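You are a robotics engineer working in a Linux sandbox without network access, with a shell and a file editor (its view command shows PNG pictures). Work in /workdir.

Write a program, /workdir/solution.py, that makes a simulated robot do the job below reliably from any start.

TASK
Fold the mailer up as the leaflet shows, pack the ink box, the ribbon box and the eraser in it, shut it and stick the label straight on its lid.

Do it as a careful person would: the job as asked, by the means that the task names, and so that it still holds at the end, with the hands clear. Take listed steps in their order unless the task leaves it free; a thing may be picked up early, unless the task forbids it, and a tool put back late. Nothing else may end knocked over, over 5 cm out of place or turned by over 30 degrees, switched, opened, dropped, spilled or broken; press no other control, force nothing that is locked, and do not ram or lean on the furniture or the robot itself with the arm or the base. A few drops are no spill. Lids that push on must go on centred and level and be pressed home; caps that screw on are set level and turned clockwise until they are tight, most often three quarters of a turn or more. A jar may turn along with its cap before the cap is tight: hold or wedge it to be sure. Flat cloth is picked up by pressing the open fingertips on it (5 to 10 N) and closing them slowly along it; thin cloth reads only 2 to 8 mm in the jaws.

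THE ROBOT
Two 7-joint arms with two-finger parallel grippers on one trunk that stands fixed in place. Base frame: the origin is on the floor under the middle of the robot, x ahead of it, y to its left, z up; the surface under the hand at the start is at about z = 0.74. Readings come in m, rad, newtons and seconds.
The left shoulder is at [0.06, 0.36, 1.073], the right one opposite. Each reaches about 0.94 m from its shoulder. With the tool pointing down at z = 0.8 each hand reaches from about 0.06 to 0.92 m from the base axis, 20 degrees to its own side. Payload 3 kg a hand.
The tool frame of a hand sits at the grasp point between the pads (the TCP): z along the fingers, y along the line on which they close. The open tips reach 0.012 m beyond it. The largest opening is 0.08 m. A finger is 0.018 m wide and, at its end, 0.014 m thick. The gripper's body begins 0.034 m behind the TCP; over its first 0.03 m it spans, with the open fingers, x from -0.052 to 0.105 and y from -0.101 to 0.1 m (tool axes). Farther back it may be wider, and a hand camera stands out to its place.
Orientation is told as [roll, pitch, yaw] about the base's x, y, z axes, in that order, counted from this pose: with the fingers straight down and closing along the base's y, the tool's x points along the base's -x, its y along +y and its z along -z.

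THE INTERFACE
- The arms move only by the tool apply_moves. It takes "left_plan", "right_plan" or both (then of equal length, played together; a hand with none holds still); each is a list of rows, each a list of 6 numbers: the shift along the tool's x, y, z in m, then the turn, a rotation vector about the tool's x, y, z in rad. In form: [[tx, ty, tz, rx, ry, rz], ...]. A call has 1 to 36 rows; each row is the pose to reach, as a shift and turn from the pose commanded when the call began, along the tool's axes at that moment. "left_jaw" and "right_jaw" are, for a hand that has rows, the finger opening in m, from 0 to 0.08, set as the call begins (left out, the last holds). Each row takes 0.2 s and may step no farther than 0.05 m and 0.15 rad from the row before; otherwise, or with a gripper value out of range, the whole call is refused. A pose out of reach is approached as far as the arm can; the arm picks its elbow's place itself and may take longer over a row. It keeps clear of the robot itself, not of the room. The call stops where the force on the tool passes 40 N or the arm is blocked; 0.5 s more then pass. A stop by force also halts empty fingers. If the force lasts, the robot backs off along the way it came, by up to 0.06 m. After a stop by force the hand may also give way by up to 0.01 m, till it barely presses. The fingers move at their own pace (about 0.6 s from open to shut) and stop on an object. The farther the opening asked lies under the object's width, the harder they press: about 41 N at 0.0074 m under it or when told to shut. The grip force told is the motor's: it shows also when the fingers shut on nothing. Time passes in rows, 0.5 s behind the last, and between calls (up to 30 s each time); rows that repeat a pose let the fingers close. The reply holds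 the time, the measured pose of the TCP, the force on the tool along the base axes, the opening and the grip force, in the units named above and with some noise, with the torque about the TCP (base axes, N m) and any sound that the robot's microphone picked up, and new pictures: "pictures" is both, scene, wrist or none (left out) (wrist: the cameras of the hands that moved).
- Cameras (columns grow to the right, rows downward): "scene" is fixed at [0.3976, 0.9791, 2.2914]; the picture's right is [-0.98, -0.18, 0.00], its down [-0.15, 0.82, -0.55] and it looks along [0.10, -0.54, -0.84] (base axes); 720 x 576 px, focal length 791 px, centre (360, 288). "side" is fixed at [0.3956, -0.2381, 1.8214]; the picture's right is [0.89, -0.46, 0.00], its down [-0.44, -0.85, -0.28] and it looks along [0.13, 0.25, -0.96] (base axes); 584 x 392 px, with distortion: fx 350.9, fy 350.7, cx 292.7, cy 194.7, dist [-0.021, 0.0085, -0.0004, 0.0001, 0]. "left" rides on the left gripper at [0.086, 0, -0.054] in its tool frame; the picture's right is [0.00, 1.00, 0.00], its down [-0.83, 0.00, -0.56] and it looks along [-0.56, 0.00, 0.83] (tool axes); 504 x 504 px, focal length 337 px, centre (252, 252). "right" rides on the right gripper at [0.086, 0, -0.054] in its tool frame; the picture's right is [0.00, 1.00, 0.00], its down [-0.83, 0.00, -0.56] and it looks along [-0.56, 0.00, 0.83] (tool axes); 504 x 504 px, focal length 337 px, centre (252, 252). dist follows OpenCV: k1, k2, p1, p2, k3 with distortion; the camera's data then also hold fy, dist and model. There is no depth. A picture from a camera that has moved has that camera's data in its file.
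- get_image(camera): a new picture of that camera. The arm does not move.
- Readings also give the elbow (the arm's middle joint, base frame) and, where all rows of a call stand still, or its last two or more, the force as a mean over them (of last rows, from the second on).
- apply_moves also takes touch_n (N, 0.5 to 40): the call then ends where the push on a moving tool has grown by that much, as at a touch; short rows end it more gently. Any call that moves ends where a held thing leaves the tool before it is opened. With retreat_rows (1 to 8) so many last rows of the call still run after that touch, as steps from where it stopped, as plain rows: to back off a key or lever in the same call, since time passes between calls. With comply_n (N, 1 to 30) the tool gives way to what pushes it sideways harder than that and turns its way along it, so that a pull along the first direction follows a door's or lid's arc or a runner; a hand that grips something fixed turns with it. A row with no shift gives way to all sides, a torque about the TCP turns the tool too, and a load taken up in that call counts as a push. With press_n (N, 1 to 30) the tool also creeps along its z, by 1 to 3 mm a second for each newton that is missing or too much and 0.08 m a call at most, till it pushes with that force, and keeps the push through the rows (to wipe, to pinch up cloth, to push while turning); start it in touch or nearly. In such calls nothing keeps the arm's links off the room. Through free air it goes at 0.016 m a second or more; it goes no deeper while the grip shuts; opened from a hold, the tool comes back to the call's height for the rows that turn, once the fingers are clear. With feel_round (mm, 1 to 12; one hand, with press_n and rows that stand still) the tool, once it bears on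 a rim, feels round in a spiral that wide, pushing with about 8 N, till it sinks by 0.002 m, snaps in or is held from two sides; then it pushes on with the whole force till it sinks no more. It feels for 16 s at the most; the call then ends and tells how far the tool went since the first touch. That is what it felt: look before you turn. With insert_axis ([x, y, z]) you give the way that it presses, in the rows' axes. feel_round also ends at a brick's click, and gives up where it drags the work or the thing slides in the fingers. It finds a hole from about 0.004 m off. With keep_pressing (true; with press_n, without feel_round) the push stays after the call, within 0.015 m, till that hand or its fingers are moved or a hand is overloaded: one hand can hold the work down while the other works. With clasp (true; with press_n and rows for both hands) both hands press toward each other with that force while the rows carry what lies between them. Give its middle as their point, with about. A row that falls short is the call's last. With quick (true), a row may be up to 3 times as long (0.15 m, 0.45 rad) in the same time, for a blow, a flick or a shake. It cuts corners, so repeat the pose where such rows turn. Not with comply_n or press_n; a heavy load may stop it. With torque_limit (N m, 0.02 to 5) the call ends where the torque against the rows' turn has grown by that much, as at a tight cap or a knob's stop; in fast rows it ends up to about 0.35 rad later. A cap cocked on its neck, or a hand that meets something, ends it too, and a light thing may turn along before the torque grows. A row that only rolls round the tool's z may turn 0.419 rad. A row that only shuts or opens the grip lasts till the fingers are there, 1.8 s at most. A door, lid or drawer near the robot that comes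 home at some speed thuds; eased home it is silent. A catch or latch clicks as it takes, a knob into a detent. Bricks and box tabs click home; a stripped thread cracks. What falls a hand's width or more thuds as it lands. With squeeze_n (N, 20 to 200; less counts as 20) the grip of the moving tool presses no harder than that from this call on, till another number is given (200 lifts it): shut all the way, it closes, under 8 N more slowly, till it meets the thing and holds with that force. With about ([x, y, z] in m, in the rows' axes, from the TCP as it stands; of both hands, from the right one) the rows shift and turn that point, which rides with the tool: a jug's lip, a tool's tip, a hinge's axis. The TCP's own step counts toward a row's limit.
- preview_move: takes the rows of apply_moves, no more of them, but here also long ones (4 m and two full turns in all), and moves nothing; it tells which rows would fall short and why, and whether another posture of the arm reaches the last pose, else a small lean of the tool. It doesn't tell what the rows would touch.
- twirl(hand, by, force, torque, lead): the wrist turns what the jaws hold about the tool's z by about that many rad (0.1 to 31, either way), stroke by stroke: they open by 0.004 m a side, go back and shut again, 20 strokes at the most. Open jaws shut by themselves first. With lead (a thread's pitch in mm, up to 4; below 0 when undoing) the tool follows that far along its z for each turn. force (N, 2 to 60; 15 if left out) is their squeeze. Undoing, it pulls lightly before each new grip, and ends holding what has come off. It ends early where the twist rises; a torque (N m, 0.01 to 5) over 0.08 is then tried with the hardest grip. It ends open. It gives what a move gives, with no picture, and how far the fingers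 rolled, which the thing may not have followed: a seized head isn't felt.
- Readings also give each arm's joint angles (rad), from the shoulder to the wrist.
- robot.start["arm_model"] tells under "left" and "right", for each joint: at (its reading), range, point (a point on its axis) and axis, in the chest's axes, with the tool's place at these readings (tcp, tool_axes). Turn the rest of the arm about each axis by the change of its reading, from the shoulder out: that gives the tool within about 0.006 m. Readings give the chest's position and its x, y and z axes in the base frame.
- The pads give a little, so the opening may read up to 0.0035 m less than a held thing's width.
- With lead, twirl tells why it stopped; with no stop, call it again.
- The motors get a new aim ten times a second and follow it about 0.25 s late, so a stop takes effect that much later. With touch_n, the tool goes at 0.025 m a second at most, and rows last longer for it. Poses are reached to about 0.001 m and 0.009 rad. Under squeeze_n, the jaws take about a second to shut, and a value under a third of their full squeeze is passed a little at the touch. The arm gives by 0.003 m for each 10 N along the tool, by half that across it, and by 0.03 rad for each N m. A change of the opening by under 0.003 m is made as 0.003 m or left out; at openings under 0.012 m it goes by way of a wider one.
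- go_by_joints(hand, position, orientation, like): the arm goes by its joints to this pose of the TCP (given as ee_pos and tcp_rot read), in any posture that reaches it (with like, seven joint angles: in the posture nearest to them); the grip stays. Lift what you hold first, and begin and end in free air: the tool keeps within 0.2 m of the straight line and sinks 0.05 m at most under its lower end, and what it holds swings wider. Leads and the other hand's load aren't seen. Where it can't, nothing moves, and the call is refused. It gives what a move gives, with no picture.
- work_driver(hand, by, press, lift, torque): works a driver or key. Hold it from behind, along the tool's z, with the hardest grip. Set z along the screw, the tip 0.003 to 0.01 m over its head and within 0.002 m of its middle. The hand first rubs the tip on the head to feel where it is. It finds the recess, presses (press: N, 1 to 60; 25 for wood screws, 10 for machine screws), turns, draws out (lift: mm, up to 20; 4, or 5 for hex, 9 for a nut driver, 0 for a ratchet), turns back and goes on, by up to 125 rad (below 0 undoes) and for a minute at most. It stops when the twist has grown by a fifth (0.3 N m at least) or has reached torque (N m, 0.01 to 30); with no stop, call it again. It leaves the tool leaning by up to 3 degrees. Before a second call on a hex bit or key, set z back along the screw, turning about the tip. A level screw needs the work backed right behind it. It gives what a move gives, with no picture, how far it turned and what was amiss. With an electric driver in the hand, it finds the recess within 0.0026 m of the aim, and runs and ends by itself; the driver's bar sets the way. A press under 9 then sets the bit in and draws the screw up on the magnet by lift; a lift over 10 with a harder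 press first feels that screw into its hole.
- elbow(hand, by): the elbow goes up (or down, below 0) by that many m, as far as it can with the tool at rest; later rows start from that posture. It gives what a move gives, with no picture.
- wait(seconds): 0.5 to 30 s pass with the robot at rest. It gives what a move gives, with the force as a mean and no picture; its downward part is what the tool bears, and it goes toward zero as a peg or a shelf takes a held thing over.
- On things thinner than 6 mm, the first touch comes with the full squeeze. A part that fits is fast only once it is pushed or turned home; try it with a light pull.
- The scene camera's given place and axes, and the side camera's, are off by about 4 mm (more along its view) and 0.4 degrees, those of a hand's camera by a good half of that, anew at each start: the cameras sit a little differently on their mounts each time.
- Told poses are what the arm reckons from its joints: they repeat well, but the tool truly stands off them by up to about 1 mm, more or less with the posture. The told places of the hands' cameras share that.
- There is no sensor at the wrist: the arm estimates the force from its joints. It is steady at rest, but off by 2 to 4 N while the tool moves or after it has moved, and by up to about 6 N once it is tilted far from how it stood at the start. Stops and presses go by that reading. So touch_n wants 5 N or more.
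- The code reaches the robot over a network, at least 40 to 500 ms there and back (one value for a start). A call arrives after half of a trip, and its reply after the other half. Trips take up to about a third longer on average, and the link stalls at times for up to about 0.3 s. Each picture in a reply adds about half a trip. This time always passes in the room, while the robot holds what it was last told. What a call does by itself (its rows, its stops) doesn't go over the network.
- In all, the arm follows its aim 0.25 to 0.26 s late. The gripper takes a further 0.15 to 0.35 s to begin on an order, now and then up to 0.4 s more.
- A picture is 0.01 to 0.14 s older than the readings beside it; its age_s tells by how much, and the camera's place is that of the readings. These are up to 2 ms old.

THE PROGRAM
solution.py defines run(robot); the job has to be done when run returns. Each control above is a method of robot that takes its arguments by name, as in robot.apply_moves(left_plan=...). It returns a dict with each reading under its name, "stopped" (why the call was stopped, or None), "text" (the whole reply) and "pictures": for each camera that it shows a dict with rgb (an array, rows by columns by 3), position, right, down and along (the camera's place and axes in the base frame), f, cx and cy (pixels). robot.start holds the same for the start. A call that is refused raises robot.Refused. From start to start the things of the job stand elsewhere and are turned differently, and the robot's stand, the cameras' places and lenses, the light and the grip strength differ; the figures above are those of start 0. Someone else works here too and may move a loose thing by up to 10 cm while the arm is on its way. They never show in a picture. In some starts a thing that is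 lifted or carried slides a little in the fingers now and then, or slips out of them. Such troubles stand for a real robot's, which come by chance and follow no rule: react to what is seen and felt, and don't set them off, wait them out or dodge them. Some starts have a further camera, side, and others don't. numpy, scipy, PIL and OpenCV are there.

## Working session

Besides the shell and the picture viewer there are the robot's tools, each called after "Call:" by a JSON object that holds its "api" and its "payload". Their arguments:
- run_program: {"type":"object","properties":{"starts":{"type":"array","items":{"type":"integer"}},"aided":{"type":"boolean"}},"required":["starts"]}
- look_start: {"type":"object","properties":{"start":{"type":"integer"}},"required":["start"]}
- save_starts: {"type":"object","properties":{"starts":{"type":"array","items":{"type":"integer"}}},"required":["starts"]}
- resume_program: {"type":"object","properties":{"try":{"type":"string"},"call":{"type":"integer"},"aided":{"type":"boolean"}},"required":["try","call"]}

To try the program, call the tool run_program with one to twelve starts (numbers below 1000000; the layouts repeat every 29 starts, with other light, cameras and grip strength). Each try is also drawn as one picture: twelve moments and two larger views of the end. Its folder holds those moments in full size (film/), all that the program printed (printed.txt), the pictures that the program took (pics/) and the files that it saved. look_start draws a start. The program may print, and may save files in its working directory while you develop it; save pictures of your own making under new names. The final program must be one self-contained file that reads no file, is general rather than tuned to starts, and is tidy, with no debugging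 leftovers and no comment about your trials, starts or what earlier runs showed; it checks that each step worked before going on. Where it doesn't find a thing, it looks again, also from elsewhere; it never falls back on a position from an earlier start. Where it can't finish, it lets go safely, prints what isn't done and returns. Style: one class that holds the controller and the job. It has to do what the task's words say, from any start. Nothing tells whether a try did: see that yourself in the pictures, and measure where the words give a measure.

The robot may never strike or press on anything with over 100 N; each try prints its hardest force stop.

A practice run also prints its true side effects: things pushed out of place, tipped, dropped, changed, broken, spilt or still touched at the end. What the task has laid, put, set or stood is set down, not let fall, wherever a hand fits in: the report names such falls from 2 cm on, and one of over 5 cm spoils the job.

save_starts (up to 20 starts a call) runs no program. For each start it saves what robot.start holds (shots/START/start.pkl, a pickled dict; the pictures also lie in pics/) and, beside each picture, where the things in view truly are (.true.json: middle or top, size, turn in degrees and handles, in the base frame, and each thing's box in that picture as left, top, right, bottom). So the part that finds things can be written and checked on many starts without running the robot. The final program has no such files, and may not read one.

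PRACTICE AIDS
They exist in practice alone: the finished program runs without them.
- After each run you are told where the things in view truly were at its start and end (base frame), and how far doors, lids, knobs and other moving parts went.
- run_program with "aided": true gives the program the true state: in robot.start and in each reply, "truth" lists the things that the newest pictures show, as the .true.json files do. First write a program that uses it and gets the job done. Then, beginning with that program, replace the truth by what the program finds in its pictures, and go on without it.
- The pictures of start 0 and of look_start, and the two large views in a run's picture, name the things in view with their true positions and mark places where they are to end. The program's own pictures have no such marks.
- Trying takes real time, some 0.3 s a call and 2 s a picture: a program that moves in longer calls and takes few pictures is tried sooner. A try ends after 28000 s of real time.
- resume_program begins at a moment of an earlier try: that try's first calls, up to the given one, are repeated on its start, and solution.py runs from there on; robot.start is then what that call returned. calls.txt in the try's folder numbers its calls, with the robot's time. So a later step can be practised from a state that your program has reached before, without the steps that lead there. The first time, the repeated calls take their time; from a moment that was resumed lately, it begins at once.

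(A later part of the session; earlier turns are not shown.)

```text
truly, at the start (base frame, m): mailer middle [0.476, 0.051, 0.741], turned 28.0 degrees; ink box middle [0.423, 0.411, 0.749], turned -11.0 degrees; mailer inside top [0.474, 0.054, 0.743], turned 28.0 degrees; ribbon box middle [0.545, 0.335, 0.748], turned 27.0 degrees; eraser middle [0.308, -0.22, 0.748], turned -180.0 degrees; label middle [0.375, -0.295, 0.799], turned -88.0 degrees; mailer right lid wing middle [0.491, 0.239, 0.741], turned to 0.0 degrees (shut 90.0, open 0.0); mailer tuck flap middle [0.365, 0.256, 0.741], turned to -0.0 degrees (shut 90.0, open 0.0); mailer lid middle [0.4, 0.19, 0.741], turned to -0.0 degrees (shut 90.0, open 0.0); mailer right back ear middle [0.537, 0.173, 0.741], turned to 0.0 degrees (shut 90.0, open 0.0); mailer back wall middle [0.438, 0.121, 0.741], turned to -0.0 degrees (shut 90.0, open 0.0); label feeder middle [0.413, -0.294, 0.775], turned -88.0 degrees; mailer left lid wing middle [0.31, 0.142, 0.741], turned to 0.0 degrees (shut 90.0, open 0.0); mailer right outer wall middle [0.583, 0.109, 0.741], turned to -0.0 degrees (shut 90.0, open 0.0); mailer right wall top middle [0.611, 0.124, 0.741], turned to -0.0 degrees (shut 90.0, open 0.0); mailer right inner wall middle [0.638, 0.139, 0.741], turned to -0.0 degrees (shut 90.0, open 0.0)
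truly, at the end (base frame, m): mailer middle [0.394, 0.098, 0.741], turned -85.0 degrees; ink box middle [0.395, 0.139, 0.752], turned 5.0 degrees; mailer inside top [0.398, 0.098, 0.743], turned -85.0 degrees; ribbon box middle [0.399, 0.057, 0.751], turned 4.0 degrees; eraser middle [0.404, 0.096, 0.751], turned -176.0 degrees; label middle [0.398, 0.077, 0.798], turned -85.0 degrees; label feeder middle [0.412, -0.294, 0.775], turned -88.0 degrees; mailer left wall top middle [0.387, 0.188, 0.799], turned to 87.3 degrees (shut 90.0, open 0.0); mailer left back ear middle [0.415, 0.19, 0.768], turned to 89.4 degrees (shut 90.0, open 0.0); mailer left outer wall middle [0.387, 0.191, 0.77], turned to 89.5 degrees (shut 90.0, open 0.0); mailer left inner wall middle [0.387, 0.184, 0.771], turned to 91.9 degrees (shut 90.0, open 0.0); mailer left lid wing middle [0.389, 0.175, 0.776], turned to 103.2 degrees (shut 90.0, open 0.0); mailer left front ear middle [0.358, 0.185, 0.769], turned to 89.4 degrees (shut 90.0, open 0.0)
truly, parts that move: mailer right lid wing turns from 90 (shut) to 0 (open) degrees: 0 at the start, -0.2 to 172 on the way, 91.4 at the end; mailer tuck flap turns from 90 (shut) to 0 (open) degrees: -0 at the start, -2.5 to 113.7 on the way, 88 at the end; mailer lid turns from 90 (shut) to 0 (open) degrees: -0 at the start, -57.7 to 91.5 on the way, 91.5 at the end; mailer right back ear turns from 90 (shut) to 0 (open) degrees: 0 at the start, 0 to 146 on the way, 89.4 at the end; mailer back wall turns from 90 (shut) to 0 (open) degrees: -0 at the start, -0 to 91.2 on the way, 91.2 at the end; mailer left lid wing turns from 90 (shut) to 0 (open) degrees: 0 at the start, 0 to 172 on the way, 103.2 at the end; mailer right outer wall turns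 from 90 (shut) to 0 (open) degrees: -0 at the start, -0 to 90.5 on the way, 89.5 at the end; mailer right wall top turns from 90 (shut) to 0 (open) degrees: -0 at the start, -1.5 to 89.8 on the way, 86.8 at the end
done

start 353: the program ran to its end; ended at 1204 s after 555 calls; force stops 0; side effects: none; picture: runs/143_start353/film.png
truly, at the start (base frame, m): mailer middle [0.343, 0.099, 0.741], turned -89.0 degrees; ink box middle [0.6, 0.305, 0.749], turned 147.0 degrees; mailer inside top [0.347, 0.099, 0.743], turned -89.0 degrees; ribbon box middle [0.447, 0.388, 0.748], turned -24.0 degrees; eraser middle [0.38, -0.286, 0.748], turned -8.0 degrees; label middle [0.559, -0.169, 0.799], turned -73.0 degrees; label feeder middle [0.595, -0.158, 0.775], turned -73.0 degrees; mailer left inner wall middle [0.341, 0.284, 0.741], turned to -0.0 degrees (shut 90.0, open 0.0); mailer left back ear middle [0.42, 0.213, 0.741], turned to 0.0 degrees (shut 90.0, open 0.0); mailer left wall top middle [0.341, 0.253, 0.741], turned to -0.0 degrees (shut 90.0, open 0.0); mailer left lid wing middle [0.501, 0.204, 0.741], turned to 0.0 degrees (shut 90.0, open 0.0); mailer left outer wall middle [0.342, 0.221, 0.741], turned to -0.0 degrees (shut 90.0, open 0.0); leaflet middle [0.782, 0.029, 0.873], turned -88.0 degrees; mailer right lid wing middle [0.503, -0.001, 0.741], turned to 0.0 degrees (shut 90.0, open 0.0); mailer left front ear middle [0.263, 0.211, 0.741], turned to -0.0 degrees (shut 90.0, open 0.0); mailer right back ear middle [0.423, -0.012, 0.741], turned to 0.0 degrees (shut 90.0, open 0.0)
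truly, at the end (base frame, m): mailer middle [0.388, 0.171, 0.741], turned -86.0 degrees; ink box middle [0.386, 0.212, 0.752], turned -175.0 degrees; mailer inside top [0.392, 0.171, 0.743], turned -86.0 degrees; eraser middle [0.395, 0.169, 0.751], turned 4.0 degrees; label middle [0.39, 0.151, 0.798], turned -86.0 degrees; label feeder middle [0.595, -0.158, 0.775], turned -73.0 degrees; mailer left wall top middle [0.381, 0.261, 0.799], turned to 88.7 degrees (shut 90.0, open 0.0); mailer left back ear middle [0.409, 0.263, 0.768], turned to 89.4 degrees (shut 90.0, open 0.0); mailer left outer wall middle [0.381, 0.264, 0.77], turned to 89.5 degrees (shut 90.0, open 0.0); mailer left inner wall middle [0.381, 0.257, 0.771], turned to 90.6 degrees (shut 90.0, open 0.0); mailer left lid wing middle [0.383, 0.248, 0.776], turned to 103.3 degrees (shut 90.0, open 0.0); mailer left front ear middle [0.351, 0.258, 0.769], turned to 89.4 degrees (shut 90.0, open 0.0)
truly, parts that move: mailer left inner wall turns from 90 (shut) to 0 (open) degrees: -0 at the start, -0 to 154.5 on the way, 90.6 at the end; mailer left back ear turns from 90 (shut) to 0 (open) degrees: 0 at the start, 0 to 147.9 on the way, 89.4 at the end; mailer left wall top turns from 90 (shut) to 0 (open) degrees: -0 at the start, -1.6 to 90.6 on the way, 88.7 at the end; mailer left lid wing turns from 90 (shut) to 0 (open) degrees: 0 at the start, 0 to 172 on the way, 103.3 at the end; mailer left outer wall turns from 90 (shut) to 0 (open) degrees: -0 at the start, -0 to 90.5 on the way, 89.5 at the end; mailer right lid wing turns from 90 (shut) to 0 (open) degrees: 0 at the start, -0.2 to 172 on the way, 92.2 at the end; mailer left front ear turns from 90 (shut) to 0 (open) degrees: -0 at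 the start, -36.8 to 144.5 on the way, 89.4 at the end; mailer right back ear turns from 90 (shut) to 0 (open) degrees: 0 at the start, 0 to 145.8 on the way, 89.4 at the end
done

start 346: the program ran to its end; ended at 1289 s after 583 calls; force stops 0; side effects: none; picture: runs/143_start346/film.png
truly, at the start (base frame, m): mailer middle [0.411, 0.074, 0.741], turned -140.0 degrees; ink box middle [0.429, 0.342, 0.749], turned 23.0 degrees; mailer inside top [0.414, 0.071, 0.743], turned -140.0 degrees; ribbon box middle [0.596, 0.353, 0.748], turned -35.0 degrees; eraser middle [0.301, -0.212, 0.748], turned 48.0 degrees; label middle [0.487, -0.239, 0.799], turned -107.0 degrees; mailer left front ear middle [0.445, 0.206, 0.741], turned to -0.0 degrees (shut 90.0, open 0.0); mailer left inner wall middle [0.552, 0.194, 0.741], turned to -0.0 degrees (shut 90.0, open 0.0); mailer left wall top middle [0.528, 0.173, 0.741], turned to -0.0 degrees (shut 90.0, open 0.0); mailer left outer wall middle [0.504, 0.153, 0.741], turned to -0.0 degrees (shut 90.0, open 0.0); label feeder middle [0.523, -0.25, 0.775], turned -107.0 degrees; mailer left back ear middle [0.547, 0.087, 0.741], turned to 0.0 degrees (shut 90.0, open 0.0); mailer front wall middle [0.359, 0.134, 0.741], turned to 0.0 degrees (shut 90.0, open 0.0); mailer tuck flap middle [0.562, -0.104, 0.741], turned to -0.0 degrees (shut 90.0, open 0.0); mailer back wall middle [0.463, 0.013, 0.741], turned to -0.0 degrees (shut 90.0, open 0.0); mailer left lid wing middle [0.592, 0.019, 0.741], turned to 0.0 degrees (shut 90.0, open 0.0)
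truly, at the end (base frame, m): mailer middle [0.395, 0.134, 0.741], turned -83.0 degrees; ink box middle [0.394, 0.175, 0.752], turned 6.0 degrees; mailer inside top [0.399, 0.134, 0.743], turned -83.0 degrees; ribbon box middle [0.4, 0.092, 0.751], turned 6.0 degrees; eraser middle [0.403, 0.13, 0.751], turned 6.0 degrees; label middle [0.397, 0.115, 0.798], turned -83.0 degrees; label feeder middle [0.523, -0.25, 0.775], turned -107.0 degrees; mailer left wall top middle [0.385, 0.224, 0.799], turned to 87.9 degrees (shut 90.0, open 0.0); mailer left back ear middle [0.413, 0.227, 0.768], turned to 89.4 degrees (shut 90.0, open 0.0); mailer left outer wall middle [0.384, 0.227, 0.77], turned to 89.5 degrees (shut 90.0, open 0.0); mailer left inner wall middle [0.385, 0.22, 0.771], turned to 91.3 degrees (shut 90.0, open 0.0); mailer left lid wing middle [0.387, 0.211, 0.776], turned to 103.2 degrees (shut 90.0, open 0.0); mailer left front ear middle [0.356, 0.22, 0.769], turned to 89.4 degrees (shut 90.0, open 0.0)
truly, parts that move: mailer left front ear turns from 90 (shut) to 0 (open) degrees: -0 at the start, -36.2 to 146.5 on the way, 89.4 at the end; mailer left inner wall turns from 90 (shut) to 0 (open) degrees: -0 at the start, -0 to 154.5 on the way, 91.3 at the end; mailer left wall top turns from 90 (shut) to 0 (open) degrees: -0 at the start, -0.5 to 90.5 on the way, 87.9 at the end; mailer left outer wall turns from 90 (shut) to 0 (open) degrees: -0 at the start, -0.1 to 90.4 on the way, 89.5 at the end; mailer left back ear turns from 90 (shut) to 0 (open) degrees: 0 at the start, -1.4 to 148.5 on the way, 89.4 at the end; mailer front wall turns from 90 (shut) to 0 (open) degrees: 0 at the start, 0 to 151.6 on the way, 89.3 at the end; mailer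 tuck flap turns from 90 (shut) to 0 (open) degrees: -0 at the start, -2.5 to 112.2 on the way, 88 at the end; mailer back wall turns from 90 (shut) to 0 (open) degrees: -0 at the start, -0 to 91.3 on the way, 91.2 at the end
trouble: nothing was felt where the card should be
done

start 345: the program ran to its end; ended at 1180 s after 553 calls; force stops 0; side effects: none; picture: runs/143_start345/film.png
truly, at the start (base frame, m): mailer middle [0.333, 0.085, 0.741], turned -101.0 degrees; ink box middle [0.45, 0.395, 0.749], turned 92.0 degrees; mailer inside top [0.337, 0.085, 0.743], turned -101.0 degrees; ribbon box middle [0.617, 0.31, 0.748], turned -163.0 degrees; eraser middle [0.339, -0.237, 0.748], turned 115.0 degrees; label middle [0.522, -0.169, 0.799], turned -93.0 degrees; label feeder middle [0.559, -0.171, 0.775], turned -93.0 degrees; mailer left inner wall middle [0.37, 0.267, 0.741], turned to -0.0 degrees (shut 90.0, open 0.0); mailer left wall top middle [0.363, 0.236, 0.741], turned to -0.0 degrees (shut 90.0, open 0.0); mailer left back ear middle [0.432, 0.18, 0.741], turned to 0.0 degrees (shut 90.0, open 0.0); mailer left outer wall middle [0.357, 0.205, 0.741], turned to -0.0 degrees (shut 90.0, open 0.0); mailer left lid wing middle [0.509, 0.155, 0.741], turned to 0.0 degrees (shut 90.0, open 0.0); mailer left front ear middle [0.278, 0.211, 0.741], turned to -0.0 degrees (shut 90.0, open 0.0); mailer back wall middle [0.412, 0.07, 0.741], turned to -0.0 degrees (shut 90.0, open 0.0); mailer right lid wing middle [0.468, -0.047, 0.741], turned to 0.0 degrees (shut 90.0, open 0.0); mailer lid middle [0.488, 0.054, 0.741], turned to -0.0 degrees (shut 90.0, open 0.0)
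truly, at the end (base frame, m): mailer middle [0.414, 0.195, 0.741], turned -87.0 degrees; ink box middle [0.416, 0.236, 0.752], turned -177.0 degrees; mailer inside top [0.418, 0.195, 0.743], turned -87.0 degrees; ribbon box middle [0.42, 0.153, 0.751], turned -176.0 degrees; eraser middle [0.422, 0.193, 0.751], turned 3.0 degrees; label middle [0.415, 0.175, 0.798], turned -87.0 degrees; label feeder middle [0.559, -0.171, 0.775], turned -93.0 degrees; mailer left wall top middle [0.409, 0.285, 0.799], turned to 87.9 degrees (shut 90.0, open 0.0); mailer left back ear middle [0.438, 0.286, 0.768], turned to 89.4 degrees (shut 90.0, open 0.0); mailer left outer wall middle [0.409, 0.288, 0.77], turned to 89.5 degrees (shut 90.0, open 0.0); mailer left inner wall middle [0.41, 0.281, 0.771], turned to 91.3 degrees (shut 90.0, open 0.0); mailer left lid wing middle [0.411, 0.272, 0.776], turned to 103.3 degrees (shut 90.0, open 0.0); mailer left front ear middle [0.38, 0.283, 0.769], turned to 89.4 degrees (shut 90.0, open 0.0)
truly, parts that move: mailer left inner wall turns from 90 (shut) to 0 (open) degrees: -0 at the start, -0 to 154.5 on the way, 91.3 at the end; mailer left wall top turns from 90 (shut) to 0 (open) degrees: -0 at the start, -1.6 to 90.4 on the way, 87.9 at the end; mailer left back ear turns from 90 (shut) to 0 (open) degrees: 0 at the start, -0.6 to 149.6 on the way, 89.4 at the end; mailer left outer wall turns from 90 (shut) to 0 (open) degrees: -0 at the start, -0.1 to 90.4 on the way, 89.5 at the end; mailer left lid wing turns from 90 (shut) to 0 (open) degrees: 0 at the start, 0 to 172 on the way, 103.3 at the end; mailer left front ear turns from 90 (shut) to 0 (open) degrees: -0 at the start, -32.5 to 145.6 on the way, 89.4 at the end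; mailer back wall turns from 90 (shut) to 0 (open) degrees: -0 at the start, -0 to 91.3 on the way, 91.2 at the end; mailer right lid wing turns from 90 (shut) to 0 (open) degrees: 0 at the start, -0.4 to 172 on the way, 93.3 at the end
done

start 343: the program ran to its end; ended at 1189 s after 566 calls; force stops 1, the hardest at 40 N; side effects: none; picture: runs/143_start343/film.png
truly, at the start (base frame, m): mailer middle [0.348, -0.107, 0.741], turned -74.0 degrees; ink box middle [0.369, 0.189, 0.749], turned 75.0 degrees; mailer inside top [0.352, -0.106, 0.743], turned -74.0 degrees; ribbon box middle [0.52, 0.144, 0.748], turned 113.0 degrees; eraser middle [0.239, -0.312, 0.748], turned 71.0 degrees; label middle [0.518, -0.308, 0.799], turned -70.0 degrees; mailer right inner wall middle [0.4, -0.284, 0.741], turned to -0.0 degrees (shut 90.0, open 0.0); mailer right wall top middle [0.391, -0.254, 0.741], turned to -0.0 degrees (shut 90.0, open 0.0); mailer right outer wall middle [0.383, -0.224, 0.741], turned to -0.0 degrees (shut 90.0, open 0.0); label feeder middle [0.553, -0.296, 0.775], turned -70.0 degrees; mailer right front ear middle [0.304, -0.237, 0.741], turned to -0.0 degrees (shut 90.0, open 0.0); mailer right back ear middle [0.455, -0.193, 0.741], turned to 0.0 degrees (shut 90.0, open 0.0); leaflet middle [0.782, 0.008, 0.873], turned -92.0 degrees; mailer right lid wing middle [0.53, -0.161, 0.741], turned to 0.0 degrees (shut 90.0, open 0.0); mailer left lid wing middle [0.472, 0.036, 0.741], turned to 0.0 degrees (shut 90.0, open 0.0); mailer front wall middle [0.272, -0.129, 0.741], turned to 0.0 degrees (shut 90.0, open 0.0)
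truly, at the end (base frame, m): mailer middle [0.387, 0.048, 0.741], turned -84.0 degrees; ink box middle [0.385, 0.089, 0.752], turned -174.0 degrees; mailer inside top [0.391, 0.048, 0.743], turned -84.0 degrees; ribbon box middle [0.393, 0.005, 0.751], turned -174.0 degrees; eraser middle [0.396, 0.044, 0.751], turned 6.0 degrees; label middle [0.391, 0.028, 0.798], turned -85.0 degrees; label feeder middle [0.553, -0.296, 0.775], turned -70.0 degrees; mailer left wall top middle [0.378, 0.138, 0.799], turned to 88.0 degrees (shut 90.0, open 0.0); mailer left back ear middle [0.407, 0.141, 0.768], turned to 89.4 degrees (shut 90.0, open 0.0); mailer left outer wall middle [0.378, 0.141, 0.77], turned to 89.5 degrees (shut 90.0, open 0.0); mailer left inner wall middle [0.379, 0.134, 0.771], turned to 91.3 degrees (shut 90.0, open 0.0); mailer left lid wing middle [0.381, 0.125, 0.776], turned to 103.2 degrees (shut 90.0, open 0.0); mailer left front ear middle [0.349, 0.135, 0.769], turned to 89.4 degrees (shut 90.0, open 0.0); mailer right wall top middle [0.396, -0.042, 0.799], turned to 87.6 degrees (shut 90.0, open 0.0); mailer right outer wall middle [0.396, -0.045, 0.77], turned to 89.5 degrees (shut 90.0, open 0.0); mailer right back ear middle [0.424, -0.039, 0.768], turned to 89.4 degrees (shut 90.0, open 0.0)
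truly, parts that move: mailer right inner wall turns from 90 (shut) to 0 (open) degrees: -0 at the start, -0.1 to 154.5 on the way, 91.7 at the end; mailer right wall top turns from 90 (shut) to 0 (open) degrees: -0 at the start, -1.5 to 90.5 on the way, 87.6 at the end; mailer right outer wall turns from 90 (shut) to 0 (open) degrees: -0 at the start, -0 to 90.5 on the way, 89.5 at the end; mailer right front ear turns from 90 (shut) to 0 (open) degrees: -0 at the start, -33.6 to 145 on the way, 89.4 at the end; mailer right back ear turns from 90 (shut) to 0 (open) degrees: 0 at the start, -1.9 to 148.3 on the way, 89.4 at the end; mailer right lid wing turns from 90 (shut) to 0 (open) degrees: 0 at the start, -0.2 to 172 on the way, 90.2 at the end; mailer left lid wing turns from 90 (shut) to 0 (open) degrees: 0 at the start, 0 to 172 on the way, 103.2 at the end; mailer front wall turns from 90 (shut) to 0 (open) degrees: 0 at the start, 0 to 150.8 on the way, 89.3 at the end
done

start 320: the program ran to its end; ended at 1316 s after 584 calls; force stops 0; side effects: none; picture: runs/143_start320/film.png
truly, at the start (base frame, m): mailer middle [0.391, -0.034, 0.741], turned -96.0 degrees; ink box middle [0.596, 0.282, 0.749], turned -81.0 degrees; mailer inside top [0.395, -0.034, 0.743], turned -96.0 degrees; ribbon box middle [0.394, 0.29, 0.748], turned 144.0 degrees; eraser middle [0.387, -0.313, 0.748], turned 104.0 degrees; label middle [0.531, -0.258, 0.799], turned -121.0 degrees; label feeder middle [0.563, -0.277, 0.775], turned -121.0 degrees; mailer left inner wall middle [0.411, 0.15, 0.741], turned to -0.0 degrees (shut 90.0, open 0.0); mailer left wall top middle [0.407, 0.119, 0.741], turned to -0.0 degrees (shut 90.0, open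 0.0); mailer left back ear middle [0.481, 0.07, 0.741], turned to 0.0 degrees (shut 90.0, open 0.0); mailer left outer wall middle [0.404, 0.088, 0.741], turned to -0.0 degrees (shut 90.0, open 0.0); mailer left lid wing middle [0.56, 0.052, 0.741], turned to 0.0 degrees (shut 90.0, open 0.0); mailer right lid wing middle [0.538, -0.153, 0.741], turned to 0.0 degrees (shut 90.0, open 0.0); mailer left front ear middle [0.325, 0.086, 0.741], turned to -0.0 degrees (shut 90.0, open 0.0); mailer right back ear middle [0.457, -0.154, 0.741], turned to 0.0 degrees (shut 90.0, open 0.0); mailer right inner wall middle [0.372, -0.218, 0.741], turned to -0.0 degrees (shut 90.0, open 0.0)
truly, at the end (base frame, m): mailer middle [0.39, 0.075, 0.741], turned -85.0 degrees; ink box middle [0.395, 0.116, 0.752], turned 5.0 degrees; mailer inside top [0.394, 0.075, 0.743], turned -85.0 degrees; ribbon box middle [0.397, 0.034, 0.751], turned -176.0 degrees; eraser middle [0.398, 0.071, 0.751], turned 4.0 degrees; label middle [0.392, 0.055, 0.798], turned -85.0 degrees; label feeder middle [0.563, -0.277, 0.775], turned -121.0 degrees; mailer left wall top middle [0.383, 0.165, 0.799], turned to 88.0 degrees (shut 90.0, open 0.0); mailer left back ear middle [0.411, 0.167, 0.768], turned to 89.4 degrees (shut 90.0, open 0.0); mailer left outer wall middle [0.382, 0.168, 0.77], turned to 89.5 degrees (shut 90.0, open 0.0); mailer left inner wall middle [0.383, 0.161, 0.771], turned to 91.2 degrees (shut 90.0, open 0.0); mailer left lid wing middle [0.385, 0.152, 0.776], turned to 103.2 degrees (shut 90.0, open 0.0); mailer left front ear middle [0.353, 0.162, 0.769], turned to 89.4 degrees (shut 90.0, open 0.0)
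truly, parts that move: mailer left inner wall turns from 90 (shut) to 0 (open) degrees: -0 at the start, -0 to 154.5 on the way, 91.2 at the end; mailer left wall top turns from 90 (shut) to 0 (open) degrees: -0 at the start, -0.4 to 90.5 on the way, 88 at the end; mailer left back ear turns from 90 (shut) to 0 (open) degrees: 0 at the start, 0 to 146.5 on the way, 89.4 at the end; mailer left outer wall turns from 90 (shut) to 0 (open) degrees: -0 at the start, -0 to 90.5 on the way, 89.5 at the end; mailer left lid wing turns from 90 (shut) to 0 (open) degrees: 0 at the start, -0.1 to 172 on the way, 103.2 at the end; mailer right lid wing turns from 90 (shut) to 0 (open) degrees: 0 at the start, -1.3 to 172 on the way, 92.9 at the end; mailer left front ear turns from 90 (shut) to 0 (open) degrees: -0 at the start, -35.5 to 145.6 on the way, 89.4 at the end; mailer right back ear turns from 90 (shut) to 0 (open) degrees: 0 at the start, 0 to 146.7 on the way, 89.4 at the end
trouble: the eraser has slipped out
trouble: the eraser was not caught
done

start 325: the program ran to its end; ended at 1197 s after 566 calls; force stops 0; side effects: none; picture: runs/143_start325/film.png
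truly, at the start (base frame, m): mailer middle [0.475, -0.048, 0.741], turned -80.0 degrees; ink box middle [0.675, 0.277, 0.749], turned 176.0 degrees; mailer inside top [0.479, -0.047, 0.743], turned -80.0 degrees; ribbon box middle [0.636, 0.173, 0.748], turned -150.0 degrees; eraser middle [0.39, -0.411, 0.748], turned -149.0 degrees; label middle [0.484, -0.345, 0.799], turned -122.0 degrees; label feeder middle [0.515, -0.365, 0.775], turned -122.0 degrees; mailer right inner wall middle [0.509, -0.229, 0.741], turned to -0.0 degrees (shut 90.0, open 0.0); mailer left back ear middle [0.532, 0.077, 0.741], turned to 0.0 degrees (shut 90.0, open 0.0); mailer left lid wing middle [0.613, 0.082, 0.741], turned to 0.0 degrees (shut 90.0, open 0.0); mailer right wall top middle [0.503, -0.199, 0.741], turned to -0.0 degrees (shut 90.0, open 0.0); mailer left wall top middle [0.447, 0.104, 0.741], turned to -0.0 degrees (shut 90.0, open 0.0); mailer left inner wall middle [0.442, 0.134, 0.741], turned to -0.0 degrees (shut 90.0, open 0.0); mailer left outer wall middle [0.453, 0.072, 0.741], turned to -0.0 degrees (shut 90.0, open 0.0); mailer right outer wall middle [0.497, -0.168, 0.741], turned to -0.0 degrees (shut 90.0, open 0.0); mailer right front ear middle [0.418, -0.172, 0.741], turned to -0.0 degrees (shut 90.0, open 0.0)
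truly, at the end (base frame, m): mailer middle [0.482, 0.083, 0.741], turned -86.0 degrees; ink box middle [0.482, 0.124, 0.752], turned -175.0 degrees; mailer inside top [0.486, 0.083, 0.743], turned -86.0 degrees; ribbon box middle [0.486, 0.04, 0.751], turned -177.0 degrees; eraser middle [0.49, 0.081, 0.751], turned -176.0 degrees; label middle [0.485, 0.062, 0.798], turned -86.0 degrees; label feeder middle [0.515, -0.365, 0.775], turned -122.0 degrees; mailer left wall top middle [0.477, 0.173, 0.799], turned to 87.7 degrees (shut 90.0, open 0.0); mailer left outer wall middle [0.476, 0.176, 0.77], turned to 89.5 degrees (shut 90.0, open 0.0); mailer left back ear middle [0.505, 0.174, 0.768], turned to 89.4 degrees (shut 90.0, open 0.0); mailer left inner wall middle [0.477, 0.169, 0.771], turned to 91.6 degrees (shut 90.0, open 0.0); mailer left front ear middle [0.447, 0.171, 0.769], turned to 89.4 degrees (shut 90.0, open 0.0); mailer left lid wing middle [0.478, 0.16, 0.776], turned to 103.3 degrees (shut 90.0, open 0.0)
truly, parts that move: mailer right inner wall turns from 90 (shut) to 0 (open) degrees: -0 at the start, -0.1 to 154.5 on the way, 91.7 at the end; mailer left back ear turns from 90 (shut) to 0 (open) degrees: 0 at the start, -0.3 to 146.1 on the way, 89.4 at the end; mailer left lid wing turns from 90 (shut) to 0 (open) degrees: 0 at the start, 0 to 172 on the way, 103.3 at the end; mailer right wall top turns from 90 (shut) to 0 (open) degrees: -0 at the start, -1.5 to 90.2 on the way, 87.6 at the end; mailer left wall top turns from 90 (shut) to 0 (open) degrees: -0 at the start, -0.5 to 90.3 on the way, 87.7 at the end; mailer left inner wall turns from 90 (shut) to 0 (open) degrees: -0 at the start, -0 to 154.4 on the way, 91.6 at the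 end; mailer left outer wall turns from 90 (shut) to 0 (open) degrees: -0 at the start, -0 to 90.5 on the way, 89.5 at the end; mailer right outer wall turns from 90 (shut) to 0 (open) degrees: -0 at the start, -0 to 90.5 on the way, 89.5 at the end
trouble: the ink box was not caught
done

start 333: the program ran to its end; ended at 1509 s after 619 calls; force stops 0; side effects: none; picture: runs/143_start333/film.png
truly, at the start (base frame, m): mailer middle [0.488, 0.113, 0.741], turned 155.0 degrees; ink box middle [0.525, 0.386, 0.749], turned -8.0 degrees; mailer inside top [0.486, 0.11, 0.743], turned 155.0 degrees; ribbon box middle [0.374, 0.343, 0.748], turned 57.0 degrees; eraser middle [0.431, -0.217, 0.748], turned 18.0 degrees; label middle [0.549, -0.191, 0.799], turned -124.0 degrees; mailer right front ear middle [0.419, 0.232, 0.741], turned to -0.0 degrees (shut 90.0, open 0.0); mailer lid middle [0.42, -0.03, 0.741], turned to -0.0 degrees (shut 90.0, open 0.0); mailer tuck flap middle [0.389, -0.098, 0.741], turned to -0.0 degrees (shut 90.0, open 0.0); mailer front wall middle [0.521, 0.185, 0.741], turned to 0.0 degrees (shut 90.0, open 0.0); mailer right lid wing middle [0.327, 0.013, 0.741], turned to 0.0 degrees (shut 90.0, open 0.0); mailer back wall middle [0.454, 0.041, 0.741], turned to -0.0 degrees (shut 90.0, open 0.0); mailer left lid wing middle [0.513, -0.074, 0.741], turned to 0.0 degrees (shut 90.0, open 0.0); mailer right outer wall middle [0.377, 0.165, 0.741], turned to -0.0 degrees (shut 90.0, open 0.0); mailer right wall top middle [0.348, 0.178, 0.741], turned to -0.0 degrees (shut 90.0, open 0.0); mailer right back ear middle [0.352, 0.09, 0.741], turned to 0.0 degrees (shut 90.0, open 0.0)
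truly, at the end (base frame, m): mailer middle [0.461, 0.158, 0.741], turned -86.0 degrees; ink box middle [0.465, 0.199, 0.752], turned 5.0 degrees; mailer inside top [0.465, 0.158, 0.743], turned -86.0 degrees; ribbon box middle [0.467, 0.115, 0.751], turned 3.0 degrees; eraser middle [0.469, 0.156, 0.751], turned 4.0 degrees; label middle [0.463, 0.137, 0.798], turned -86.0 degrees; label feeder middle [0.58, -0.212, 0.775], turned -124.0 degrees; mailer left wall top middle [0.455, 0.248, 0.799], turned to 87.8 degrees (shut 90.0, open 0.0); mailer left outer wall middle [0.455, 0.251, 0.77], turned to 89.5 degrees (shut 90.0, open 0.0); mailer left back ear middle [0.483, 0.25, 0.768], turned to 89.4 degrees (shut 90.0, open 0.0); mailer left inner wall middle [0.455, 0.244, 0.771], turned to 91.4 degrees (shut 90.0, open 0.0); mailer left lid wing middle [0.457, 0.235, 0.776], turned to 103.3 degrees (shut 90.0, open 0.0); mailer left front ear middle [0.425, 0.246, 0.769], turned to 89.4 degrees (shut 90.0, open 0.0)
truly, parts that move: mailer right front ear turns from 90 (shut) to 0 (open) degrees: -0 at the start, -38.8 to 144.4 on the way, 89.4 at the end; mailer lid turns from 90 (shut) to 0 (open) degrees: -0 at the start, -57.9 to 91.5 on the way, 91.5 at the end; mailer tuck flap turns from 90 (shut) to 0 (open) degrees: -0 at the start, -2.6 to 113.6 on the way, 88 at the end; mailer front wall turns from 90 (shut) to 0 (open) degrees: 0 at the start, 0 to 152.1 on the way, 89.3 at the end; mailer right lid wing turns from 90 (shut) to 0 (open) degrees: 0 at the start, -1 to 172 on the way, 94.3 at the end; mailer back wall turns from 90 (shut) to 0 (open) degrees: -0 at the start, -0 to 91.2 on the way, 91.2 at the end; mailer left lid wing turns from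 90 (shut) to 0 (open) degrees: 0 at the start, -0.6 to 172 on the way, 103.3 at the end; mailer right outer wall turns from 90 (shut) to 0 (open) degrees: -0 at the start, -0 to 90.5 on the way, 89.5 at the end
trouble: the eraser has slipped out
done

start 342: the program ran to its end; ended at 1415 s after 659 calls; force stops 0; side effects: none; picture: runs/143_start342/film.png
truly, at the start (base frame, m): mailer middle [0.483, 0.024, 0.741], turned -17.0 degrees; ink box middle [0.526, 0.379, 0.749], turned -5.0 degrees; mailer inside top [0.484, 0.028, 0.743], turned -17.0 degrees; ribbon box middle [0.393, 0.361, 0.748], turned 154.0 degrees; eraser middle [0.435, -0.188, 0.748], turned 58.0 degrees; label middle [0.545, -0.194, 0.799], turned -108.0 degrees; label feeder middle [0.581, -0.205, 0.775], turned -108.0 degrees; mailer right front ear middle [0.568, -0.084, 0.741], turned to -0.0 degrees (shut 90.0, open 0.0); mailer front wall middle [0.46, -0.052, 0.741], turned to 0.0 degrees (shut 90.0, open 0.0); mailer right outer wall middle [0.599, -0.011, 0.741], turned to -0.0 degrees (shut 90.0, open 0.0); mailer right wall top middle [0.63, -0.021, 0.741], turned to -0.0 degrees (shut 90.0, open 0.0); mailer right inner wall middle [0.66, -0.03, 0.741], turned to -0.0 degrees (shut 90.0, open 0.0); mailer left lid wing middle [0.43, 0.206, 0.741], turned to 0.0 degrees (shut 90.0, open 0.0); mailer tuck flap middle [0.55, 0.247, 0.741], turned to -0.0 degrees (shut 90.0, open 0.0); mailer lid middle [0.529, 0.176, 0.741], turned to -0.0 degrees (shut 90.0, open 0.0); mailer left back ear middle [0.398, 0.132, 0.741], turned to 0.0 degrees (shut 90.0, open 0.0)
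truly, at the end (base frame, m): mailer middle [0.48, 0.171, 0.741], turned -87.0 degrees; ink box middle [0.483, 0.213, 0.752], turned 2.0 degrees; mailer inside top [0.484, 0.171, 0.743], turned -87.0 degrees; ribbon box middle [0.484, 0.129, 0.751], turned -178.0 degrees; eraser middle [0.487, 0.168, 0.751], turned 3.0 degrees; label middle [0.48, 0.152, 0.798], turned -87.0 degrees; label feeder middle [0.581, -0.205, 0.775], turned -108.0 degrees; mailer left wall top middle [0.475, 0.261, 0.799], turned to 87.7 degrees (shut 90.0, open 0.0); mailer left outer wall middle [0.475, 0.264, 0.77], turned to 89.5 degrees (shut 90.0, open 0.0); mailer left back ear middle [0.504, 0.262, 0.768], turned to 89.4 degrees (shut 90.0, open 0.0); mailer left inner wall middle [0.476, 0.257, 0.771], turned to 91.6 degrees (shut 90.0, open 0.0); mailer left front ear middle [0.446, 0.26, 0.769], turned to 89.4 degrees (shut 90.0, open 0.0); mailer left lid wing middle [0.477, 0.248, 0.776], turned to 103.3 degrees (shut 90.0, open 0.0)
truly, parts that move: mailer right front ear turns from 90 (shut) to 0 (open) degrees: -0 at the start, -37.2 to 148.6 on the way, 89.4 at the end; mailer front wall turns from 90 (shut) to 0 (open) degrees: 0 at the start, 0 to 151.8 on the way, 89.3 at the end; mailer right outer wall turns from 90 (shut) to 0 (open) degrees: -0 at the start, -0 to 90.5 on the way, 89.5 at the end; mailer right wall top turns from 90 (shut) to 0 (open) degrees: -0 at the start, -0.6 to 89.3 on the way, 86.5 at the end; mailer right inner wall turns from 90 (shut) to 0 (open) degrees: -0 at the start, -0.1 to 154.5 on the way, 92.8 at the end; mailer left lid wing turns from 90 (shut) to 0 (open) degrees: 0 at the start, 0 to 172 on the way, 103.3 at the end; mailer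 tuck flap turns from 90 (shut) to 0 (open) degrees: -0 at the start, -2.6 to 113.7 on the way, 88 at the end; mailer lid turns from 90 (shut) to 0 (open) degrees: -0 at the start, -57.9 to 91.5 on the way, 91.5 at the end
trouble: the ribbon box has slipped out
done
```

```bash
cd /workdir; n=$(grep -n "recover" runs/143_start346/log.txt | head -1 | cut -d: -f1); sed -n "$((n-14)),$((n+8))p" runs/143_start346/log.txt | sed 's/ [A-Z][a-z]*=[0-9-]*//g' | cut -c1-170; echo; for d in runs/143_*; do echo -n "${d#runs/143_} "; awk '/fold_lid_flaps.fold_tuck/{if(!f){print prev}; f=1} {prev=$0}' $d/log.txt | cut -c1-110; done; grep -h "STOP" runs/143_start350/log.txt runs/143_start343/log.txt | grep -v "as was asked" | sed 's/ [A-Za-z]*=[0-9-]*//g' | cut -c1-230
```

```text
[420] 939s travel.glide L(-199.7,79.2,229.6) F(0,1,1) o43.9 q-0.2,0.6,0.9 M(1,1,1 y-0 t0) back=89 front=90 lid=-27
[421] 942s fold_lid_flaps.pinch_wing L(-109.5,152.2,102.7) F(0,1,2) o43.9 q-0.2,1.0,1.4 M(0,1,1 y-0 t0) back=89 front=90 lid=-27 tuck=-1
[422] 944s fold_lid_flaps.pinch_wing L(-109.7,90.7,102.8) F(-1,1,1) o43.7 q-0.2,1.0,1.4 M(0,1,2 y-0 t0) back=91 front=90
[423] 946s fold_lid_flaps.pinch_wing L(-88.4,52.7,102.6) F(-2,1,2) o43.7 q-0.1,1.4,1.1 M(0,1,1 y-0 t0) front=90
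[424] 948s fold_lid_flaps.pinch_wing L(-69.0,51.1,104.2) F(-3,1,2) o44.2 q-0.2,1.0,1.3 M(1,2,2 y-0 t0) front=90 lid=-17
[425] 950s fold_lid_flaps.pinch_wing L(-70.2,42.5,110.4) F(-1,2,-2) o25.3 q-0.2,1.2,1.2 M(0,1,3 y1 t2) front=91 lid=-7
[426] 951s fold_lid_flaps.pinch_wing L(-63.4,42.5,118.0) F(-3,2,-1) o25.1 q-0.1,1.4,1.1 M(0,2,4 y-0 t2) front=91 lid=-7
[427] 953s fold_lid_flaps.pinch_wing L(-62.4,52.1,118.5) F(-1,1,1) o7.1 q-0.1,1.4,1.1 M(0,2,3 y-0 t2) front=91 lid=-6 tuck=-1
[428] 955s attempt.fold_lid_flaps R(66.3,-50.8,28.8) F(1,0,2) o29.7 q0.3,-0.3,0.2 M(1,-0,3 y1 t1) front=91 lid=-7 tuck=-1
[429] 957s fly.glide R(129.9,-69.5,111.1) F(2,-2,-2) o29.7 q0.6,0.1,0.3 M(2,-0,3 y1 t2) back=91 lid=-8 tuck=-1
[430] 959s feel.nudge L(-62.5,52.1,115.0) F(-1,1,5) o7.1 q-0.1,1.4,1.1 M(2,-1,1 y1 t0) back=91 lid=-7 tuck=-1
[431] 961s feel.nudge L(-62.5,52.1,110.9) F(-1,2,5) o7.1 q-0.1,1.5,1.1 M(2,-1,1 y1 t0) back=91 lid=-7 tuck=-1
[432] 962s feel.nudge L(-62.6,52.2,108.0) F(0,1,5) o7.1 q-0.1,1.5,1.1 M(2,-1,1 y1 t0) back=91 lid=-7 tuck=-1
[433] 964s feel.nudge L(-62.7,52.0,104.6) F(-1,1,5) o7.1 q-0.1,1.5,1.1 M(2,-1,1 y2 t0) back=91 lid=-8 tuck=-1
[434] 966s recover.let_go R(129.7,-69.6,111.0) F(3,-2,-1) o49.7 q0.6,0.1,0.3 M(2,-1,1 y2 t0) back=91 lid=-8 tuck=-1
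[435] 968s let_go.glide R(136.6,-69.9,180.9) F(0,-1,-2) o49.7 q0.6,0.3,0.5 M(2,-1,1 y2 t0) back=91 front=91 lid=-8 tuck=-1
[436] 970s recover.let_go L(-62.3,52.3,103.5) F(-1,1,1) o27.6 q-0.1,1.5,1.1 M(3,-1,2 y1 t0) back=91 front=91 lid=-16 tuck=-1
[437] 972s let_go.glide L(-105.4,51.6,173.4) F(-1,1,0) o27.6 q-0.2,1.2,1.1 M(1,-2,1 y3 t0) lid=-16 tuck=-1
[438] 975s travel.glide L(-144.5,39.6,244.8) F(0,-1,-0) o80.0 q0.3,0.1,0.9 M(1,-2,1 y3 t0) lid=-16 tuck=-1
[439] 976s travel.glide L(-143.9,39.9,245.0) F(2,-1,-1) o80.0 q0.3,0.1,0.9 M(1,-2,1 y3 t0) lid=-16 tuck=-1
[440] 978s travel.glide R(145.0,39.8,245.9) F(0,-1,-1) o79.8 q0.6,0.0,0.9 M(1,-2,1 y3 t0) lid=-16 tuck=-1
[441] 980s travel.straighten R(144.3,39.5,246.3) F(-0,1,-1) o79.8 q0.6,0.0,0.9 M(1,-2,1 y3 t0) lid=-16 tuck=-1
[442] 981s travel.glide R(144.8,40.7,246.2) F(0,1,-2) o79.8 q0.6,0.0,0.9 M(1,-2,1 y3 t0) lid=-16 tuck=-1

start320 [463] 1041s feel.nudge L(-62.8,52.1,115.9) F(-0,0,15) o4.8 q-0.1,1.6,1.0 M(3,4,2 y3 t0) back=91 Lbe=89 Li=90 L
start322 [475] 957s feel.nudge L(-61.9,52.3,115.3) F(-2,-2,15) o5.3 q0.4,1.1,1.0 M(1,5,2 y3 t0) back=91 Lbe=89 Li=91 Lo
start323 [574] 1214s feel.nudge L(-62.6,52.0,116.7) F(-1,-2,12) o4.9 q-0.2,1.7,1.0 M(4,3,2 y2 t0) back=91 Lbe=89 Li=91 
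start325 [447] 940s feel.nudge L(-62.7,52.1,113.7) F(0,-1,12) o4.9 q0.2,1.4,1.0 M(3,4,1 y3 t0) back=90 Lbe=89 Li=91 Lo=
start333 [498] 1206s feel.nudge L(-63.1,51.5,115.2) F(-2,-1,16) o4.5 q0.1,1.3,1.1 M(3,4,2 y2 t0) back=90 Lbe=89 Li=91 L
start341 [456] 1035s feel.nudge L(-62.3,51.3,115.9) F(-2,-1,14) o4.5 q-0.0,1.6,1.0 M(2,3,2 y2 t0) back=90 Lbe=89 Li=90 
start342 [536] 1148s feel.nudge L(-61.5,53.0,117.5) F(-3,-4,17) o5.0 q0.1,1.3,1.1 M(3,4,2 y3 t0) back=91 Lbe=89 Li=91 L
start343 [446] 934s feel.nudge L(-62.4,52.0,116.1) F(-2,-2,16) o4.9 q-0.1,1.7,1.0 M(3,3,2 y3 t0) back=90 Lbe=89 Li=91 L
start345 [430] 914s feel.nudge L(-62.5,51.4,116.6) F(2,-3,15) o4.8 q0.2,1.2,1.1 M(1,4,2 y3 t0) back=91 Lbe=89 Li=91 Lo=
start346 [465] 1025s feel.nudge L(-62.6,51.9,117.9) F(0,-2,15) o5.3 q-0.2,1.5,1.1 M(1,4,2 y3 t0) back=91 Lbe=89 Li=91 L
start350 [472] 1131s feel.nudge L(-62.8,51.8,116.4) F(1,2,11) o5.3 q-0.1,1.6,1.0 M(2,4,1 y2 t0) back=91 Lbe=89 Li=91 Lo
start353 [433] 933s feel.nudge L(-61.9,50.9,116.1) F(3,1,17) o5.0 q-0.2,1.4,1.1 M(0,2,2 y2 t0) back=90 Lbe=89 Li=90 Lo=
[146] 330s attempt.fold_front R(55.2,-114.5,32.7) F(1,1,0) o3.8 q0.2,-0.3,0.2 M(1,1,2 y1 t0) STOP stopped in row 2 (left hand): the force on the tool passed its limit at 40 N (the readings are from after the 
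[316] 773s latch.palm R(71.1,-20.7,17.2) F(1,-0,0) o16.0 q-0.2,0.4,0.4 M(-17,0,2 y1 t0) STOP stopped in row 6 (right hand): the held thing left the tool; the commanded pose is now the measured one
[372] 913s latch.palm L(-89.5,-18.8,17.0) F(1,-0,1) o16.0 q-0.2,0.5,0.2 M(-1,1,2 y0 t0) STOP stopped in row 6 (left hand): the held thing left the tool; the commanded pose is now the measured one
[119] 230s attempt.fold_front R(55.5,-73.9,41.6) F(1,-0,-1) o3.8 q-0.8,0.0,-0.1 M(-0,10,4 y1 t2) STOP stopped in row 4 (right hand): the force on the tool passed its limit at 40 N (the readings are from after the
[283] 602s latch.palm R(71.4,-19.2,18.1) F(-0,0,3) o14.6 q-0.2,0.4,0.3 M(-18,0,1 y1 t0) STOP stopped in row 6 (right hand): the held thing left the tool; the commanded pose is now the measured one
[336] 719s latch.palm L(-88.1,-18.5,17.0) F(3,0,2) o15.9 q-0.1,0.5,0.3 M(-1,0,1 y-0 t0) STOP stopped in row 6 (left hand): the held thing left the tool; the commanded pose is now the measured one
```

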